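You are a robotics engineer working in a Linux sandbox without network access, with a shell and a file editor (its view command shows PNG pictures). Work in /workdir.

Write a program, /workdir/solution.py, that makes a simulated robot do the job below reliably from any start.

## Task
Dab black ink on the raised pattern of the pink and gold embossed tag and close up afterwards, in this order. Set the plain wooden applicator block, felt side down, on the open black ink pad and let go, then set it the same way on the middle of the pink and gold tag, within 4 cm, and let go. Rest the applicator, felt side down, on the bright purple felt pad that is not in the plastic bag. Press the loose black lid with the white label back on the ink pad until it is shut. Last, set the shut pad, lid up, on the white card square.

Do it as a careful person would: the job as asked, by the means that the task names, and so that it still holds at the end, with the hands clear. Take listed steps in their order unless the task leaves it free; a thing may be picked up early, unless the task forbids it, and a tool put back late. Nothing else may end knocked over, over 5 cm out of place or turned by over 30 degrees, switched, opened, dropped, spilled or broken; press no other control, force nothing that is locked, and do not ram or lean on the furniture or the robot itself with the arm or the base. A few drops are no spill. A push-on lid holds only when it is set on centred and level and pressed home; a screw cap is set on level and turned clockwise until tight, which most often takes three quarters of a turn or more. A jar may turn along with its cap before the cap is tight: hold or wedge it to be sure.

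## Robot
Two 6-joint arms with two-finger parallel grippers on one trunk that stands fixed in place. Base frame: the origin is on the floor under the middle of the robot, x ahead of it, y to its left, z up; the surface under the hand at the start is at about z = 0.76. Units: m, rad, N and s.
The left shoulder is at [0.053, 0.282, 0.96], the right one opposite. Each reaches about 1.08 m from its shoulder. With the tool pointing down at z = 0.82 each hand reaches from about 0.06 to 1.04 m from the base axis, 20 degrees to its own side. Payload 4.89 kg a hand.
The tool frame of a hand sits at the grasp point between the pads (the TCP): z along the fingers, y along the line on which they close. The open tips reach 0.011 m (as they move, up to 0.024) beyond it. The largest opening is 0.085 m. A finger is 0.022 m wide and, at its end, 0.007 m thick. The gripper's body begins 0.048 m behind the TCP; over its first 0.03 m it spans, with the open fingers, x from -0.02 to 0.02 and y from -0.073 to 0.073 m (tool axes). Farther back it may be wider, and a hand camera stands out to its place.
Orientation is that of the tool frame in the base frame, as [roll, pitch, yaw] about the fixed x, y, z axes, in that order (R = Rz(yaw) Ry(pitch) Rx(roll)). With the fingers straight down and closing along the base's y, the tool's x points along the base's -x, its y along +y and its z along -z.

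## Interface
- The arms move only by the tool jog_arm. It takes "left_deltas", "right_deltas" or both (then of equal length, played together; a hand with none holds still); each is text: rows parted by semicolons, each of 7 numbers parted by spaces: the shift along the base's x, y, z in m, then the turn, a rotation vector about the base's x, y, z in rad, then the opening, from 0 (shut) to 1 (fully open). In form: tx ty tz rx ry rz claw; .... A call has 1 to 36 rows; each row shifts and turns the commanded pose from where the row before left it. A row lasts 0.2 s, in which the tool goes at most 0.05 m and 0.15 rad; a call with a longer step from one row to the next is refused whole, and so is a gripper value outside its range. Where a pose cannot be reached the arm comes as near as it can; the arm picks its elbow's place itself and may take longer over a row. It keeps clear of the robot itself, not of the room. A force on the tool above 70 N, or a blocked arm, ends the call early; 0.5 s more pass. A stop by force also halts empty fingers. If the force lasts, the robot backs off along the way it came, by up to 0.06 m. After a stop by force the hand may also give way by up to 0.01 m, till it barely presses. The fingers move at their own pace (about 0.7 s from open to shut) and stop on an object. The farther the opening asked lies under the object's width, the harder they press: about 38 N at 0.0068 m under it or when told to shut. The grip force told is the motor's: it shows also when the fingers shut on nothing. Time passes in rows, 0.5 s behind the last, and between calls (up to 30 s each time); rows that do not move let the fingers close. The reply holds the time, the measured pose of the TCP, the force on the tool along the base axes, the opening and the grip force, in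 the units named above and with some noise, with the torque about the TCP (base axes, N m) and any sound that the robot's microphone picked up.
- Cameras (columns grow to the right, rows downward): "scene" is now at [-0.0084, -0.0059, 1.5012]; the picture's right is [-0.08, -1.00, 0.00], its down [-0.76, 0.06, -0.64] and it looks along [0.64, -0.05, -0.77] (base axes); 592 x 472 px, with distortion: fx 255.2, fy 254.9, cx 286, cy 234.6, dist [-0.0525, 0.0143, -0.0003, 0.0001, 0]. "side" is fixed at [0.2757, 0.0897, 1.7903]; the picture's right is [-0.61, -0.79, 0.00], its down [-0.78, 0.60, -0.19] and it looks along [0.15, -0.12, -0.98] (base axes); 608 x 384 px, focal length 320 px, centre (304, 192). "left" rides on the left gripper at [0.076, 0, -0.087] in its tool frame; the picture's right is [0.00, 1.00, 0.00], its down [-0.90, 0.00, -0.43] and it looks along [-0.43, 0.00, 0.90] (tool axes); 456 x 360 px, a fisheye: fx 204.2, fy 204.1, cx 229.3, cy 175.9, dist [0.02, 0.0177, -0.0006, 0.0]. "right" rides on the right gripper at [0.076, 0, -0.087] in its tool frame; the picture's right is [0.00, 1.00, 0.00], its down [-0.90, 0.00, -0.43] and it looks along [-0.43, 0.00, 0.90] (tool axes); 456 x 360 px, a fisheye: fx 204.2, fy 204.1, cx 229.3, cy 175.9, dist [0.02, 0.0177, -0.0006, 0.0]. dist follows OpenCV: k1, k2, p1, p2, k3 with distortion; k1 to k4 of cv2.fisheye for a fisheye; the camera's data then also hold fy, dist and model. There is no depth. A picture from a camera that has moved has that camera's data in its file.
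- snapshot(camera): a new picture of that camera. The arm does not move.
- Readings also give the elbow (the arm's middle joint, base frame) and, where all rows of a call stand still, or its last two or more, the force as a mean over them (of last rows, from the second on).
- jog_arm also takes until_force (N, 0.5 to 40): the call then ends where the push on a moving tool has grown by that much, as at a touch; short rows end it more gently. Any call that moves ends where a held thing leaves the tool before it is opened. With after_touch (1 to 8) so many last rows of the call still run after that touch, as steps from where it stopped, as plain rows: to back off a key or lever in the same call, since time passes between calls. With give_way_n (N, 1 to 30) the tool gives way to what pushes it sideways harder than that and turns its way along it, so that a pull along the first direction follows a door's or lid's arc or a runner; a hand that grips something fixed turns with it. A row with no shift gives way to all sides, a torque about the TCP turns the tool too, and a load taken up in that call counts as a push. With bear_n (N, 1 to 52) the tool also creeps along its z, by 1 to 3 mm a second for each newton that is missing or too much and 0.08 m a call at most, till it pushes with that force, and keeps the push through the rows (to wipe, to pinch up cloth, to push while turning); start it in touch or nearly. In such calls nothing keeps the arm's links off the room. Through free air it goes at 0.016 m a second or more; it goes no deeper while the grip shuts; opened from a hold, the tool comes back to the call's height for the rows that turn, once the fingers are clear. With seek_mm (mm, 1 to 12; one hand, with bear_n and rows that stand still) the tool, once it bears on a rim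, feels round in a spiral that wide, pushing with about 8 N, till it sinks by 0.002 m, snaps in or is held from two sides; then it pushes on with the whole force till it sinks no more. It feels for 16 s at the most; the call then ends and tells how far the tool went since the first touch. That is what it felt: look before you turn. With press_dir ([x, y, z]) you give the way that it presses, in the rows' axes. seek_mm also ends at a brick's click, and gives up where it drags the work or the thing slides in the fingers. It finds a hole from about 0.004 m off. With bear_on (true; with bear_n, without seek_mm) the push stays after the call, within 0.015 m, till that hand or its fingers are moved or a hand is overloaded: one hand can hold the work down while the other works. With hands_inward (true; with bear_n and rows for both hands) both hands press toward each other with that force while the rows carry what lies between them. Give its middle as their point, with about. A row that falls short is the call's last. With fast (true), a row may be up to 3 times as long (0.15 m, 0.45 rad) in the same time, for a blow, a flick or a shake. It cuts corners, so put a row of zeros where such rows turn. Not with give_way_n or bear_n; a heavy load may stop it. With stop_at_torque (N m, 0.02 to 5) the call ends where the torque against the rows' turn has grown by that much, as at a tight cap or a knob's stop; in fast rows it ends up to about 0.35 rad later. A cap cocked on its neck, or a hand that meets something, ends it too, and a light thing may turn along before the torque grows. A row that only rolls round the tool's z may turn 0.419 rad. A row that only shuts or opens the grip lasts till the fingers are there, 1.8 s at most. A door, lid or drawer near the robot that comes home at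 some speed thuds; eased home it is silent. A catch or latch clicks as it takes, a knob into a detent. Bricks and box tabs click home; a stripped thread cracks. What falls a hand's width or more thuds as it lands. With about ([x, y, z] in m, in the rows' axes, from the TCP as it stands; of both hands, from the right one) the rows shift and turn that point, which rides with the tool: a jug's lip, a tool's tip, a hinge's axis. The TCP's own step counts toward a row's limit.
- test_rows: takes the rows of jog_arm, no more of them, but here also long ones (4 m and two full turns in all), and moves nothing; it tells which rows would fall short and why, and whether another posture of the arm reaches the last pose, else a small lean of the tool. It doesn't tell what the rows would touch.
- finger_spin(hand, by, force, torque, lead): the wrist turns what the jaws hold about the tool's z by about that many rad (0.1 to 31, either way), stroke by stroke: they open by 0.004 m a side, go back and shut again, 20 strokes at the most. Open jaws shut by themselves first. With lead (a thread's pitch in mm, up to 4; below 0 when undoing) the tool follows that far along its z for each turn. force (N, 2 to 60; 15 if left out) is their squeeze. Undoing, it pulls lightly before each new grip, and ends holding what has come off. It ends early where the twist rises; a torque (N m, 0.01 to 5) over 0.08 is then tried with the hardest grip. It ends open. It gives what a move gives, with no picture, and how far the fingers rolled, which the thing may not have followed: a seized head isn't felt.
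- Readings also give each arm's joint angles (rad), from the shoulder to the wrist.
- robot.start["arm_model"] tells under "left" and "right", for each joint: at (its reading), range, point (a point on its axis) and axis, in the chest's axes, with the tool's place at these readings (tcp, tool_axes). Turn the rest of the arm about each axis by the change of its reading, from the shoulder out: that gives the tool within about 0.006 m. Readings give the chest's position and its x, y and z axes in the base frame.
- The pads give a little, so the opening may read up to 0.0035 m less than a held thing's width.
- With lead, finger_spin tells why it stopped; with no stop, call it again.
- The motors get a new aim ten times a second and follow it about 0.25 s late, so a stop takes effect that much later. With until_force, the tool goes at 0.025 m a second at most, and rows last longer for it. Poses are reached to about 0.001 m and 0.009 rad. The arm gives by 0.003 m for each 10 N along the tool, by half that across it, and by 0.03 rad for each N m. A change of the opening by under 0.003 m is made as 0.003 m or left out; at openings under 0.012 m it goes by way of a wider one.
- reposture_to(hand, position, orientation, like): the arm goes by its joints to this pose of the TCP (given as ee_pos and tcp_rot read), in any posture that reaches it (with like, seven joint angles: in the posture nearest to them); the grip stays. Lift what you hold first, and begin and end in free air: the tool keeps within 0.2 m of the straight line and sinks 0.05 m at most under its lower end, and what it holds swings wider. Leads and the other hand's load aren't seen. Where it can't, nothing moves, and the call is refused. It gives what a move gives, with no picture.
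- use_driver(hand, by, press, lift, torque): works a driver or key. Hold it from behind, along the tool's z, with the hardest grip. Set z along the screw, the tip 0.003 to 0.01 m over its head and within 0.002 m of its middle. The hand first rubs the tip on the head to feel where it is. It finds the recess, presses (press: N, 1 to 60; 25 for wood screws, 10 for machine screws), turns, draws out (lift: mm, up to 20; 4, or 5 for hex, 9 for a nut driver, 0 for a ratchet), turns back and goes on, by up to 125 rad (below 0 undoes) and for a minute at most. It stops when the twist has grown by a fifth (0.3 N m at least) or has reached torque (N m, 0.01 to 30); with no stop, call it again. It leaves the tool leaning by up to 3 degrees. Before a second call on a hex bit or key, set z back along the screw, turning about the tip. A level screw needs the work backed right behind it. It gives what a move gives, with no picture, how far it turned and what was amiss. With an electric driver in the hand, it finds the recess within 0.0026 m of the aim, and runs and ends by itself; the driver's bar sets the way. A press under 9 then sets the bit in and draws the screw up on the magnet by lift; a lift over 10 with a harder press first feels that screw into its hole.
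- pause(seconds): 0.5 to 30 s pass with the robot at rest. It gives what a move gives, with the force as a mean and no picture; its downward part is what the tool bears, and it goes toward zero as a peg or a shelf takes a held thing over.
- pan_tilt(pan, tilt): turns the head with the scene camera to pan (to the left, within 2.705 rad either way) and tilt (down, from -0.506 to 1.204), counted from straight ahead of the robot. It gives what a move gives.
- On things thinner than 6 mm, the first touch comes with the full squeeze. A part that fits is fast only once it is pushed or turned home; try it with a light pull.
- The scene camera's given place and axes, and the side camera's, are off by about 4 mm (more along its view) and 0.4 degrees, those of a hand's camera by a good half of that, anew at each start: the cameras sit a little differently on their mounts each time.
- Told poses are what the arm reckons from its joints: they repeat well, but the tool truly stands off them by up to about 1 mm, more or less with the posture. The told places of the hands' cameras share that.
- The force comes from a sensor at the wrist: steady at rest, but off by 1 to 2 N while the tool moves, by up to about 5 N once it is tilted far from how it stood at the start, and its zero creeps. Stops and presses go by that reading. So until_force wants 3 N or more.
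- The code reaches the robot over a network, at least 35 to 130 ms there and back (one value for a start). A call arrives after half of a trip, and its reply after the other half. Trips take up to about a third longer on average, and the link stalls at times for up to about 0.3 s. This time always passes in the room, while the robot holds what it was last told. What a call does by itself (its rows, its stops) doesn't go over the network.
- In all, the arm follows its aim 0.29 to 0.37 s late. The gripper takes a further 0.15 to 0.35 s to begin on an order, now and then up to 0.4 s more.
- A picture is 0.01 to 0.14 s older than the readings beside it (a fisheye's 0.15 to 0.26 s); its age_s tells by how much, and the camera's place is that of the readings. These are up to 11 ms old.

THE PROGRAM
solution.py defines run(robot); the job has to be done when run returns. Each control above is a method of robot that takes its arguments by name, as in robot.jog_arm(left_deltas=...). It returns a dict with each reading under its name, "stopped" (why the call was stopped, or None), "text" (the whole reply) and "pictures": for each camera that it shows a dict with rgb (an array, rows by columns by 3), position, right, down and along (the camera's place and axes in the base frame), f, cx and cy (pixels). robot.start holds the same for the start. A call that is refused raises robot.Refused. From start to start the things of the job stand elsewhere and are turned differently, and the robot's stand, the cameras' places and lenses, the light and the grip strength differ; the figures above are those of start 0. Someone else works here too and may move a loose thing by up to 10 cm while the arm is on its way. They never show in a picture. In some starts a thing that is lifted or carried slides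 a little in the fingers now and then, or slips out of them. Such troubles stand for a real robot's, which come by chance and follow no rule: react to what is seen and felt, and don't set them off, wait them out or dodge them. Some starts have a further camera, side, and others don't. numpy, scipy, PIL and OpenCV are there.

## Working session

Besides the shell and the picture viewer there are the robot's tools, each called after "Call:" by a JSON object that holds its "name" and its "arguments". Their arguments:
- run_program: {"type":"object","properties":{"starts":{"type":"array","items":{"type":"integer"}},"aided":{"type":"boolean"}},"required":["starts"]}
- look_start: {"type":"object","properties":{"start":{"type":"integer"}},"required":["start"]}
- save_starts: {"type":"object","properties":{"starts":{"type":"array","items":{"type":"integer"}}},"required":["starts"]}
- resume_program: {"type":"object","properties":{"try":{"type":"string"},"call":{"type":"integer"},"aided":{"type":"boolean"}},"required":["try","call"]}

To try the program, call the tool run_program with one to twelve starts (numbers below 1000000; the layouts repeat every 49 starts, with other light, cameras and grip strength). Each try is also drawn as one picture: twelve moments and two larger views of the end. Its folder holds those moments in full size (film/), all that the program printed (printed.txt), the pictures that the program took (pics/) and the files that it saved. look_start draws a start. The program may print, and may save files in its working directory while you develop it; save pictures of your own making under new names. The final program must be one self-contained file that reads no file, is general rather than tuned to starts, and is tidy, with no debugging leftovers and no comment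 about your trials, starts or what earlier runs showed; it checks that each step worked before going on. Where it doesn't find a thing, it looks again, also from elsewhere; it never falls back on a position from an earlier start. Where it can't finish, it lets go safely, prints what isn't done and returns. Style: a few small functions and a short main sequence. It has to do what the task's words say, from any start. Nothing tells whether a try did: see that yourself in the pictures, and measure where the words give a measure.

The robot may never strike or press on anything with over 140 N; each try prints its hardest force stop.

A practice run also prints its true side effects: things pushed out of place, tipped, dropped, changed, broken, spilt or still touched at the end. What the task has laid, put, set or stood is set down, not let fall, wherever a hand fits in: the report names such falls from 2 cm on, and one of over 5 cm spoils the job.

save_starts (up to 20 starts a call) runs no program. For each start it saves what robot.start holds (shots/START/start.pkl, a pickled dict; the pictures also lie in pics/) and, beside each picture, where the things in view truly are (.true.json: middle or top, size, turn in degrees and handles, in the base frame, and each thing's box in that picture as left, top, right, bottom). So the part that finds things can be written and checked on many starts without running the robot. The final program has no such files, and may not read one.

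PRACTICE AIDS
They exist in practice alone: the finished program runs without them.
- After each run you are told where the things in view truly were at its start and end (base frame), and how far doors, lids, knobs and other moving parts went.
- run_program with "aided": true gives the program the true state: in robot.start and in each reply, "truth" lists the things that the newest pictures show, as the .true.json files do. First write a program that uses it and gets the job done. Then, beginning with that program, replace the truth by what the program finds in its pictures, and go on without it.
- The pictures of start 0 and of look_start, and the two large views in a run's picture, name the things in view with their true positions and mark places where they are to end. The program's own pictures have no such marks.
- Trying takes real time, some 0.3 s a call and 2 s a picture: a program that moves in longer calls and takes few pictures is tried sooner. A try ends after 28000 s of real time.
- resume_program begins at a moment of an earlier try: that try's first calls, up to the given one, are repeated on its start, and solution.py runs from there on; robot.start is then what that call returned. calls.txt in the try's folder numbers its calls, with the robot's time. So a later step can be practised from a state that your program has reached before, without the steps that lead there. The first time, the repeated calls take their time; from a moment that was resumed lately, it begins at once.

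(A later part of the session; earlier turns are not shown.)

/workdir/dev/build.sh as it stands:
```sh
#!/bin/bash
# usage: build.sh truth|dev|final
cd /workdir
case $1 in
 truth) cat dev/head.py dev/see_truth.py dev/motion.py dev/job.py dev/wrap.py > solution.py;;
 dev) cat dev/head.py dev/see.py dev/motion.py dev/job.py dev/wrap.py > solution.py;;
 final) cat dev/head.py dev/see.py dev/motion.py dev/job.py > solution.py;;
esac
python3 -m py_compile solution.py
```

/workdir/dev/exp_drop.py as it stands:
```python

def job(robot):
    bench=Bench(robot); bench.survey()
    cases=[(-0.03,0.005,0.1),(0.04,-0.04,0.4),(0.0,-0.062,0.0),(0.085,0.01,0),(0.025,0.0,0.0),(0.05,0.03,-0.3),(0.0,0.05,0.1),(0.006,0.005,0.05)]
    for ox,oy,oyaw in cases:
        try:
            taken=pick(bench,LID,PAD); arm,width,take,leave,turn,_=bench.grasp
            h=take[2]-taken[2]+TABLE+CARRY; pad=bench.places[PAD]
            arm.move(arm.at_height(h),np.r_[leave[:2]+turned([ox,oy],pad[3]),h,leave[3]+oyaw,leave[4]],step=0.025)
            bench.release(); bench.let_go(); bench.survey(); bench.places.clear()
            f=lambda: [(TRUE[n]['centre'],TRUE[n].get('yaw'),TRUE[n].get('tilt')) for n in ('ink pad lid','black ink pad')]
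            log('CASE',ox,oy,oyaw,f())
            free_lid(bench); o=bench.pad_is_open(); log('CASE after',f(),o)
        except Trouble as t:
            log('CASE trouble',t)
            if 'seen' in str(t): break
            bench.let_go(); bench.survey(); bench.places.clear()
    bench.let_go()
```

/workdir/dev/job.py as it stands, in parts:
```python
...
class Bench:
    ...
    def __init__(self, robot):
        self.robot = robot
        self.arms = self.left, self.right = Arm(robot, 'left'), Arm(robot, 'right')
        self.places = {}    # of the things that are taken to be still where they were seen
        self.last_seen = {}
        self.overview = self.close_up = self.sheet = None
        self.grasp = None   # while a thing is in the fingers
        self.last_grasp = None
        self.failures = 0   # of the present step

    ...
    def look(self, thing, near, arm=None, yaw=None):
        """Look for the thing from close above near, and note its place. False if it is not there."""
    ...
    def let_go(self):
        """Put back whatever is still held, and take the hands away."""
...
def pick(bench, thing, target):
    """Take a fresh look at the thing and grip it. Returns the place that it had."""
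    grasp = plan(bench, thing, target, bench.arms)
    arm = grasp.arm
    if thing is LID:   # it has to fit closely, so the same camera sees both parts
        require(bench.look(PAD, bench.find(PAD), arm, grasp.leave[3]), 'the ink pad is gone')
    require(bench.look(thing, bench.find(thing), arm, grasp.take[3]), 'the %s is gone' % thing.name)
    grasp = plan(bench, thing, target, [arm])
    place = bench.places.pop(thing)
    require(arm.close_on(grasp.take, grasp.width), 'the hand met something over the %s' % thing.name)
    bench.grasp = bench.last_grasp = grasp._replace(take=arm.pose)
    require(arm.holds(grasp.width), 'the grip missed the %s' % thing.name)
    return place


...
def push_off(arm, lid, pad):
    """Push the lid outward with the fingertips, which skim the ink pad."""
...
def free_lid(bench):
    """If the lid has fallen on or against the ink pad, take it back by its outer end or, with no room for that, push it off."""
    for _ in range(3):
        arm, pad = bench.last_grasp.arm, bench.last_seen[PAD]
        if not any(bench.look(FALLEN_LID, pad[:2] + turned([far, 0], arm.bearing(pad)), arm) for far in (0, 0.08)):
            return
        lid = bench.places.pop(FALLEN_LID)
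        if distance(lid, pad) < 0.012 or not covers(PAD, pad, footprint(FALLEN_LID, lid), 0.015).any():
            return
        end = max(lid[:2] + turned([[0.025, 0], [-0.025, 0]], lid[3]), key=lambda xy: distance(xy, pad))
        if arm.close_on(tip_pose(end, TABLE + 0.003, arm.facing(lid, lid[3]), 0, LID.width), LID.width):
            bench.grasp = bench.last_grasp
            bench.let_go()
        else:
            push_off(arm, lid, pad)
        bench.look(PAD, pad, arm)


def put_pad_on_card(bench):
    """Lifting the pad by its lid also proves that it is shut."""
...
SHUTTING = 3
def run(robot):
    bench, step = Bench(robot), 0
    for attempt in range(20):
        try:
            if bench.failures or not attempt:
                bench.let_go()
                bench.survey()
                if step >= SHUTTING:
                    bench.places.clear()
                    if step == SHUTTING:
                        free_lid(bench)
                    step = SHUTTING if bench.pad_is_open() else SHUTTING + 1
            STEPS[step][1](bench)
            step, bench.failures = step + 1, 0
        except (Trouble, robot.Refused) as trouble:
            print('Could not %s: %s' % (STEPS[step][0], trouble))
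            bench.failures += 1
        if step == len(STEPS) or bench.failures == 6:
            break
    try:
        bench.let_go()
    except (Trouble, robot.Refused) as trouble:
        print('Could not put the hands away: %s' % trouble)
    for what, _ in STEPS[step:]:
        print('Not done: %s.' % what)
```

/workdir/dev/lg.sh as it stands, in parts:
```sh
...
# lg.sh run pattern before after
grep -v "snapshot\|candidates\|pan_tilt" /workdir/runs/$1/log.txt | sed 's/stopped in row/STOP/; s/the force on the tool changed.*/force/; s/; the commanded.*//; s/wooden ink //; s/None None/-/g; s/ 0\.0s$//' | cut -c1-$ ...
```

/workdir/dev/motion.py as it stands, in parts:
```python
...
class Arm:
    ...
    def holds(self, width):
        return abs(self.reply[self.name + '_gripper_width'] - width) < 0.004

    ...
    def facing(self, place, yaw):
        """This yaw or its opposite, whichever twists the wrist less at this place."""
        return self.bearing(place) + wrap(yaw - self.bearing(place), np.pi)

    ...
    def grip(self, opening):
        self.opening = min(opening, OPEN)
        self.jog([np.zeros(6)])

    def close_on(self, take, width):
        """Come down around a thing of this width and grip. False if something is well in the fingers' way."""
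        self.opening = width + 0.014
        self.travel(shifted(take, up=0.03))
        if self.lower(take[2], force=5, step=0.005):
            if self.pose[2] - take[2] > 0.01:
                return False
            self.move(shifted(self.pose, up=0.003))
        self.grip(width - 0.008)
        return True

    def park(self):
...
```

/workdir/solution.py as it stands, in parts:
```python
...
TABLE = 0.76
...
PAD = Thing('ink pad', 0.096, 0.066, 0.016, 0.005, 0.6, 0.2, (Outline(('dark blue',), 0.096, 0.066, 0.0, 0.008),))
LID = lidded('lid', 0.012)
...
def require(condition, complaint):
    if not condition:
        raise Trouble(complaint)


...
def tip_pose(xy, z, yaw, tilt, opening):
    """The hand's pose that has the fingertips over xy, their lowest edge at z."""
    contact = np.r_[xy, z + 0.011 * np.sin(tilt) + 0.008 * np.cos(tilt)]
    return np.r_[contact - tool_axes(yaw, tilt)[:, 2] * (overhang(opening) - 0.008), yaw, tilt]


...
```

Call:
{"name": "run_program", "arguments": {"starts": [148], "aided": true}}

```text
start 148: the program ran to its end; ended at 429 s after 217 calls; force stops 0; side effects: none; picture: runs/036_start148/film.png
truly, at the start (base frame, m): wooden ink applicator middle [0.937, 0.068, 0.773], turned 156.0 degrees; black ink pad middle [0.572, -0.227, 0.768], turned -23.0 degrees; inked embossed tag middle [0.352, 0.228, 0.761], turned -79.0 degrees; purple felt pad middle [0.866, 0.124, 0.761], its own corners [[0.841, 0.131, 0.761], [0.866, 0.103, 0.761], [0.886, 0.113, 0.761], [0.868, 0.147, 0.761]], 100% lying open; white mount board square middle [0.318, -0.231, 0.761], turned -133.0 degrees; press lever middle [0.818, -0.385, 0.997], turned to -0.0 degrees (shut 0.0, open 80.0); upper die middle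 [0.762, -0.385, 0.848], slid to -0.0 (shut 0.0, open 0.038); embossing press middle [0.77, -0.385, 0.837], turned -90.0 degrees; smooth foil tag middle [0.78, -0.211, 0.761], turned -94.0 degrees; stained craft sheet middle [0.698, 0.125, 0.76], its own corners [[0.552, 0.226, 0.76], [0.566, 0.006, 0.76], [0.844, 0.024, 0.76], [0.83, 0.244, 0.76]], 100% lying open; fluted lid middle [0.621, 0.339, 0.78], turned -120.0 degrees; embossed silver tag middle [0.755, -0.099, 0.761], turned -82.0 degrees; speckled grey felt pad middle [0.776, 0.245, 0.762], its own corners [[0.753, 0.261, 0.761], [0.754, 0.232, 0.762], [0.798, 0.23, 0.762], [0.798, 0.258, 0.761]], 100% lying open; black felt pad middle [0.794, 0.208, 0.762], its own corners [[0.775, 0.223, 0.762], [0.775, 0.195, 0.762], [0.811, 0.192, 0.762], [0.817, 0.222, 0.762]], 100% lying open; green felt pad middle [0.744, 0.335, 0.77], its own corners [[0.723, 0.345, 0.766], [0.739, 0.313, 0.771], [0.764, 0.323, 0.774], [0.751, 0.357, 0.77]], 100% lying open; tan felt pad middle [0.74, 0.337, 0.767], its own corners [[0.722, 0.353, 0.763], [0.734, 0.316, 0.768], [0.757, 0.323, 0.771], [0.749, 0.359, 0.766]], 100% lying open
truly, at the end (base frame, m): wooden ink applicator middle [0.937, 0.068, 0.773], turned 156.0 degrees; black ink pad middle [0.573, -0.209, 0.768], turned -24.0 degrees; inked embossed tag middle [0.352, 0.228, 0.761], turned -79.0 degrees; purple felt pad middle [0.866, 0.124, 0.761], its own corners [[0.841, 0.131, 0.761], [0.866, 0.103, 0.761], [0.886, 0.113, 0.761], [0.868, 0.147, 0.761]], 100% lying open; white mount board square middle [0.318, -0.231, 0.761], turned -133.0 degrees; fluted lid middle [0.621, 0.339, 0.78], turned -120.0 degrees; embossing powder jar middle [0.621, 0.339, 0.771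], turned -120.0 degrees; foil tape roll middle [0.706, 0.397, 0.768], turned -90.0 degrees; upper die middle [0.762, -0.385, 0.848], slid to -0.0 (shut 0.0, open 0.038)
truly, parts that move: press lever turns from 0 (shut) to 80 (open) degrees: -0 at the start, -0 to -0 on the way, -0 at the end; upper die slides from 0 (shut) to 38 (open) mm: -0 at the start, -0 to -0 on the way, -0 at the end; heat tool switch slides from 0 (shut) to 10 (open) mm: 0 at the start, 0 to 0 on the way, 0 at the end
```

```bash
cd /workdir; grep -n "CASE\|PRINT" runs/036_start148/log.txt | cut -c1-220
```

```text
34:CASE -0.03 0.005 0.1 [([0.607, -0.234, 0.776], 174.0, 10), ([0.572, -0.227, 0.768], -23.0, 0)]
65:CASE after [([0.42, -0.019, 0.766], -91.0, 0), ([0.572, -0.228, 0.768], -23.0, 0)] True
121:CASE 0.04 -0.04 0.4 [([0.549, -0.176, 0.775], -179.0, 15), ([0.572, -0.228, 0.768], -23.0, 0)]
186:CASE after [([0.552, -0.16, 0.775], -175.0, 15), ([0.573, -0.222, 0.768], -24.0, 0)] True
236:CASE trouble the grip missed the lid
265:CASE trouble the grip missed the lid
284:CASE trouble the ink pad is gone
301:CASE trouble the ink pad is gone
318:CASE trouble the ink pad is gone
335:CASE trouble the ink pad is gone
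```

```bash
cd /workdir; sed -n '121,236p' runs/036_start148/log.txt | grep -v "snapshot\|candidates\|pan_tilt" | sed 's/stopped in row/STOP/; s/the force on the tool changed.*/force/; s/; the commanded.*//' | cut -c1-150 | grep -v "^[0-9]* [lr] [0-9]*  t.*0.08[45][0-9]$" | grep -v "recognise" | head -50
```

```text
CASE 0.04 -0.04 0.4 [([0.549, -0.176, 0.775], -179.0, 15), ([0.572, -0.228, 0.768], -23.0, 0)]
85 r 6  t 182.4 [0.514, -0.1769, 0.8104] [ 3.5 -0. ] [-0.3, 0.1, 0.2] 0.08
86 r 7 5 t 184.6 [0.5149, -0.1768, 0.7832] [ 3.5 -0. ] [-0.4, 0.5, 1.1] 0.0803 STOP 7 (right hand): force
87 r 1  t 185.5 [0.5148, -0.1769, 0.7865] [ 3.6 -0. ] [-0.3, 0.0, -1.1] 0.08
88 r 1  t 187.0 [0.516, -0.1775, 0.7905] [3.3 0.5] [1.5, -3.8, 11.8] 0.0605
   MOVED ink pad lid [0.549, -0.176, 0.775] -179.0 -> [0.55, -0.173, 0.775] -178.0 17 None
89 r 1  t 189.5 [0.5162, -0.1776, 0.7928] [3.3 0.4] [-0.5, 0.2, -0.6] 0.0803
90 r 2  t 190.6 [0.5141, -0.177, 0.8266] [3.7 0.1] [-0.3, -0.2, -0.9] 0.0803
91 r 15  t 194.3 [0.3597, -0.5198, 0.9996] [-0.   0.1] [-0.3, 0.2, -0.3] 0.0803
100 r 6  t 206.5 [0.5154, -0.1729, 0.8103] [ 4.8 -0. ] [-0.5, 0.0, -0.4] 0.0803
101 r 7 5 t 208.8 [0.5159, -0.173, 0.7833] [4.8 0.1] [-0.1, 0.1, 0.9] 0.0803 STOP 7 (right hand): force
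102 r 1  t 209.7 [0.5158, -0.1731, 0.7863] [ 4.8 -0. ] [-0.3, 0.7, -0.6] 0.0803
103 r 1  t 211.3 [0.5171, -0.1736, 0.7912] [4.4 0.3] [1.8, -4.8, 11.5] 0.0595
   MOVED ink pad lid [0.551, -0.171, 0.775] -178.0 -> [0.551, -0.168, 0.776] -176.0 17 None
104 r 1  t 213.5 [0.5171, -0.1739, 0.7923] [4.4 0.3] [-0.1, 0.5, -0.4] 0.08
105 r 2  t 214.6 [0.5159, -0.1731, 0.8266] [4.4 0.3] [-0.1, 0.2, -0.9] 0.08
106 r 15  t 218.2 [0.3598, -0.5191, 1.0] [ 0. -0.] [0.1, 0.4, -0.6] 0.08
115 r 6  t 230.2 [0.5168, -0.168, 0.8105] [ 7.1 -0. ] [-0.7, 0.2, -0.2] 0.08
116 r 7 5 t 232.5 [0.5167, -0.1681, 0.7836] [ 7.1 -0. ] [-0.1, 0.2, 0.6] 0.08 STOP 7 (right hand): force
117 r 1  t 233.4 [0.5165, -0.168, 0.7868] [ 7.1 -0. ] [-0.1, 0.2, -0.6] 0.08
118 r 1  t 235.2 [0.518, -0.1687, 0.7915] [7.1 0.2] [1.6, -3.1, 11.5] 0.0592
   MOVED ink pad lid [0.551, -0.166, 0.775] -176.0 -> [0.551, -0.162, 0.776] -175.0 17 None
119 r 1  t 237.5 [0.5187, -0.1691, 0.7932] [7.  0.2] [-0.2, -0.1, -0.9] 0.0803
120 r 2  t 238.6 [0.5165, -0.1684, 0.8267] [7.  0.1] [-0.4, 0.1, -0.9] 0.0803
121 r 15  t 242.3 [0.36, -0.5192, 1.0002] [-0.1  0.1] [-0.8, 0.4, -0.8] 0.0803
CASE after [([0.552, -0.16, 0.775], -175.0, 15), ([0.573, -0.222, 0.768], -24.0, 0)] True
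   PLAN lid ink pad right 0.066 [ 0.549 -0.16   0.78   0.09   0.   ] [ 0.571 -0.224  0.796 -0.43   0.   ] 0.0 None 17.3s
   PLAN lid ink pad right 0.066 [ 0.55  -0.16   0.78   0.093  0.   ] [ 0.57  -0.223  0.796 -0.419  0.   ] 0.0 None 0.0s
154 r 4  t 321.4 [0.5499, -0.1598, 0.8104] [ 5.  -0.3] [0.0, -0.5, -0.3] 0.0803
155 r 7 5 t 323.4 [0.5504, -0.1597, 0.789] [ 5.  -0.2] [-0.4, 0.1, 1.7] 0.0803 STOP 7 (right hand): force
156 r 1  t 324.3 [0.5501, -0.16, 0.7913] [ 5.  -0.2] [-0.6, 0.4, -1.0] 0.0803
157 r 1  t 325.6 [0.5508, -0.1603, 0.7945] [ 5.5 -0.1] [-0.6, -0.9, 5.8] 0.0592
   MOVED black ink pad [0.573, -0.223, 0.768] -24.0 -> [0.573, -0.214, 0.768] -24.0 0 None
   MOVED ink pad lid [0.552, -0.16, 0.775] -175.0 -> [0.551, -0.155, 0.775] -175.0 15 None
CASE trouble the grip missed the lid
```

```bash
cd /workdir/dev; python3 - <<'E'
s=open('job.py').read()
a=s.index("        if arm.close_on(tip_pose"); b=s.index("        bench.look(PAD, pad, arm)\n\n\ndef put_pad")
s=s[:a]+'''        held = arm.close_on(tip_pose(end, TABLE + 0.003, arm.facing(lid, lid[3]), 0, LID.width), LID.width)
        bench.grasp = bench.last_grasp
        bench.let_go()
        if not held:
            push_off(arm, lid, pad)
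'''+s[b:]
s=s.replace("""    require(arm.close_on(grasp.take, grasp.width), 'the hand met something over the %s' % thing.name)
""","""    held = arm.close_on(grasp.take, grasp.width)
""").replace("require(arm.holds(grasp.width), 'the grip missed","require(held, 'the grip missed")
open('job.py','w').write(s)
m=open('motion.py').read()
m=m.replace('''"""Come down around a thing of this width and grip. False if something is well in the fingers' way."""''','''"""Come down around a thing of this width and grip it. True if it is held."""''')
m=m.replace('''        self.grip(width - 0.008)
        return True
''','''        self.grip(width - 0.008)
        return self.holds(width)
''')
open('motion.py','w').write(m)
s=open('exp_drop.py').read()
s=s.replace("cases=[(-0.03,0.005,0.1),(0.04,-0.04,0.4),","cases=[(0.04,-0.04,0.4),")
s=s.replace("if 'seen' in str(t): break","bad=globals().get('bad',0)+1; globals()['bad']=bad\n            if 'seen' in str(t) or bad>3: break")
open('exp_drop.py','w').write(s)
E
cd /workdir; dev/build.sh dev; cat dev/exp_drop.py >> solution.py; python3 -m py_compile solution.py
```

```text
(no output)
```

Call:
{"name": "run_program", "arguments": {"starts": [148], "aided": true}}

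```text
start 148: the program ran to its end; ended at 875 s after 408 calls; force stops 0; side effects: none; picture: runs/037_start148/film.png
truly, at the start (base frame, m): wooden ink applicator middle [0.937, 0.068, 0.773], turned 156.0 degrees; black ink pad middle [0.572, -0.227, 0.768], turned -23.0 degrees; inked embossed tag middle [0.352, 0.228, 0.761], turned -79.0 degrees; purple felt pad middle [0.866, 0.124, 0.761], its own corners [[0.841, 0.131, 0.761], [0.866, 0.103, 0.761], [0.886, 0.113, 0.761], [0.868, 0.147, 0.761]], 100% lying open; white mount board square middle [0.318, -0.231, 0.761], turned -133.0 degrees; press lever middle [0.818, -0.385, 0.997], turned to -0.0 degrees (shut 0.0, open 80.0); upper die middle [0.762, -0.385, 0.848], slid to -0.0 (shut 0.0, open 0.038); embossing press middle [0.77, -0.385, 0.837], turned -90.0 degrees; smooth foil tag middle [0.78, -0.211, 0.761], turned -94.0 degrees; stained craft sheet middle [0.698, 0.125, 0.76], its own corners [[0.552, 0.226, 0.76], [0.566, 0.006, 0.76], [0.844, 0.024, 0.76], [0.83, 0.244, 0.76]], 100% lying open; fluted lid middle [0.621, 0.339, 0.78], turned -120.0 degrees; embossed silver tag middle [0.755, -0.099, 0.761], turned -82.0 degrees; speckled grey felt pad middle [0.776, 0.245, 0.762], its own corners [[0.753, 0.261, 0.761], [0.754, 0.232, 0.762], [0.798, 0.23, 0.762], [0.798, 0.258, 0.761]], 100% lying open; black felt pad middle [0.794, 0.208, 0.762], its own corners [[0.775, 0.223, 0.762], [0.775, 0.195, 0.762], [0.811, 0.192, 0.762], [0.817, 0.222, 0.762]], 100% lying open; green felt pad middle [0.744, 0.335, 0.77], its own corners [[0.723, 0.345, 0.766], [0.739, 0.313, 0.771], [0.764, 0.323, 0.774], [0.751, 0.357, 0.77]], 100% lying open; tan felt pad middle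 [0.74, 0.337, 0.767], its own corners [[0.722, 0.353, 0.763], [0.734, 0.316, 0.768], [0.757, 0.323, 0.771], [0.749, 0.359, 0.766]], 100% lying open
truly, at the end (base frame, m): wooden ink applicator middle [0.937, 0.068, 0.773], turned 156.0 degrees; black ink pad middle [0.583, -0.201, 0.768], turned -23.0 degrees; inked embossed tag middle [0.352, 0.228, 0.761], turned -79.0 degrees; purple felt pad middle [0.866, 0.124, 0.761], its own corners [[0.841, 0.131, 0.761], [0.866, 0.103, 0.761], [0.886, 0.113, 0.761], [0.868, 0.147, 0.761]], 100% lying open; white mount board square middle [0.318, -0.231, 0.761], turned -133.0 degrees; fluted lid middle [0.621, 0.339, 0.78], turned -120.0 degrees; embossing powder jar middle [0.621, 0.339, 0.771], turned -120.0 degrees; foil tape roll middle [0.706, 0.397, 0.768], turned -90.0 degrees; upper die middle [0.762, -0.385, 0.848], slid to -0.0 (shut 0.0, open 0.038)
truly, parts that move: press lever turns from 0 (shut) to 80 (open) degrees: -0 at the start, -0 to -0 on the way, -0 at the end; upper die slides from 0 (shut) to 38 (open) mm: -0 at the start, -0 to -0 on the way, -0 at the end; heat tool switch slides from 0 (shut) to 10 (open) mm: 0 at the start, 0 to 0 on the way, 0 at the end
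```

```bash
cd /workdir; grep -n "CASE\|PRINT" runs/037_start148/log.txt | cut -c1-220
```

```text
34:CASE 0.04 -0.04 0.4 [([0.548, -0.173, 0.775], 179.0, 15), ([0.572, -0.227, 0.768], -23.0, 0)]
69:CASE after [([0.425, 0.032, 0.766], -94.0, 0), ([0.572, -0.221, 0.768], -22.0, 0)] True
130:CASE 0.0 -0.062 0.0 [([0.596, -0.162, 0.77], 158.0, 7), ([0.572, -0.221, 0.768], -22.0, 0)]
169:CASE trouble stopped in row 4 (right hand): the held thing left the tool; the commanded pose is now the measured one
204:CASE 0.085 0.01 0 [([0.492, -0.19, 0.772], 158.0, 7), ([0.576, -0.214, 0.768], -22.0, 0)]
238:CASE after [([0.632, -0.147, 0.767], 158.0, 1), ([0.576, -0.214, 0.768], -22.0, 0)] True
305:CASE 0.025 0.0 0.0 [([0.537, -0.205, 0.776], 160.0, 10), ([0.576, -0.214, 0.768], -22.0, 0)]
376:CASE after [([0.618, -0.142, 0.766], 157.0, 0), ([0.578, -0.21, 0.768], -23.0, 0)] True
444:CASE 0.05 0.03 -0.3 [([0.518, -0.224, 0.775], 146.0, 15), ([0.581, -0.203, 0.768], -23.0, 0)]
513:CASE after [([0.602, -0.134, 0.766], 156.0, 0), ([0.583, -0.201, 0.768], -23.0, 0)] True
572:CASE trouble the grip missed the lid
603:CASE trouble the grip missed the lid
```

```bash
cd /workdir/dev; python3 - <<'E'
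s=open('job.py').read()
s=s.replace("""        self.last_grasp = None
""","""        self.first_grasp = {}
""")
s=s.replace("""    bench.grasp = bench.last_grasp = grasp._replace(take=arm.pose)
""","""    bench.grasp = grasp._replace(take=arm.pose)
    bench.first_grasp.setdefault(thing, bench.grasp)
""")
s=s.replace("bench.last_grasp","bench.first_grasp[LID]")
s=s.replace("if step == SHUTTING:\n","if step == SHUTTING and LID in bench.first_grasp:\n")
open('job.py','w').write(s)
E
cd /workdir; dev/build.sh dev; grep -n first_grasp solution.py
```

```text
417:        self.first_grasp = {}
574:    bench.first_grasp.setdefault(thing, bench.grasp)
660:        arm, pad = bench.first_grasp[LID].arm, bench.last_seen[PAD]
668:        bench.grasp = bench.first_grasp[LID]
703:                    if step == SHUTTING and LID in bench.first_grasp:
```

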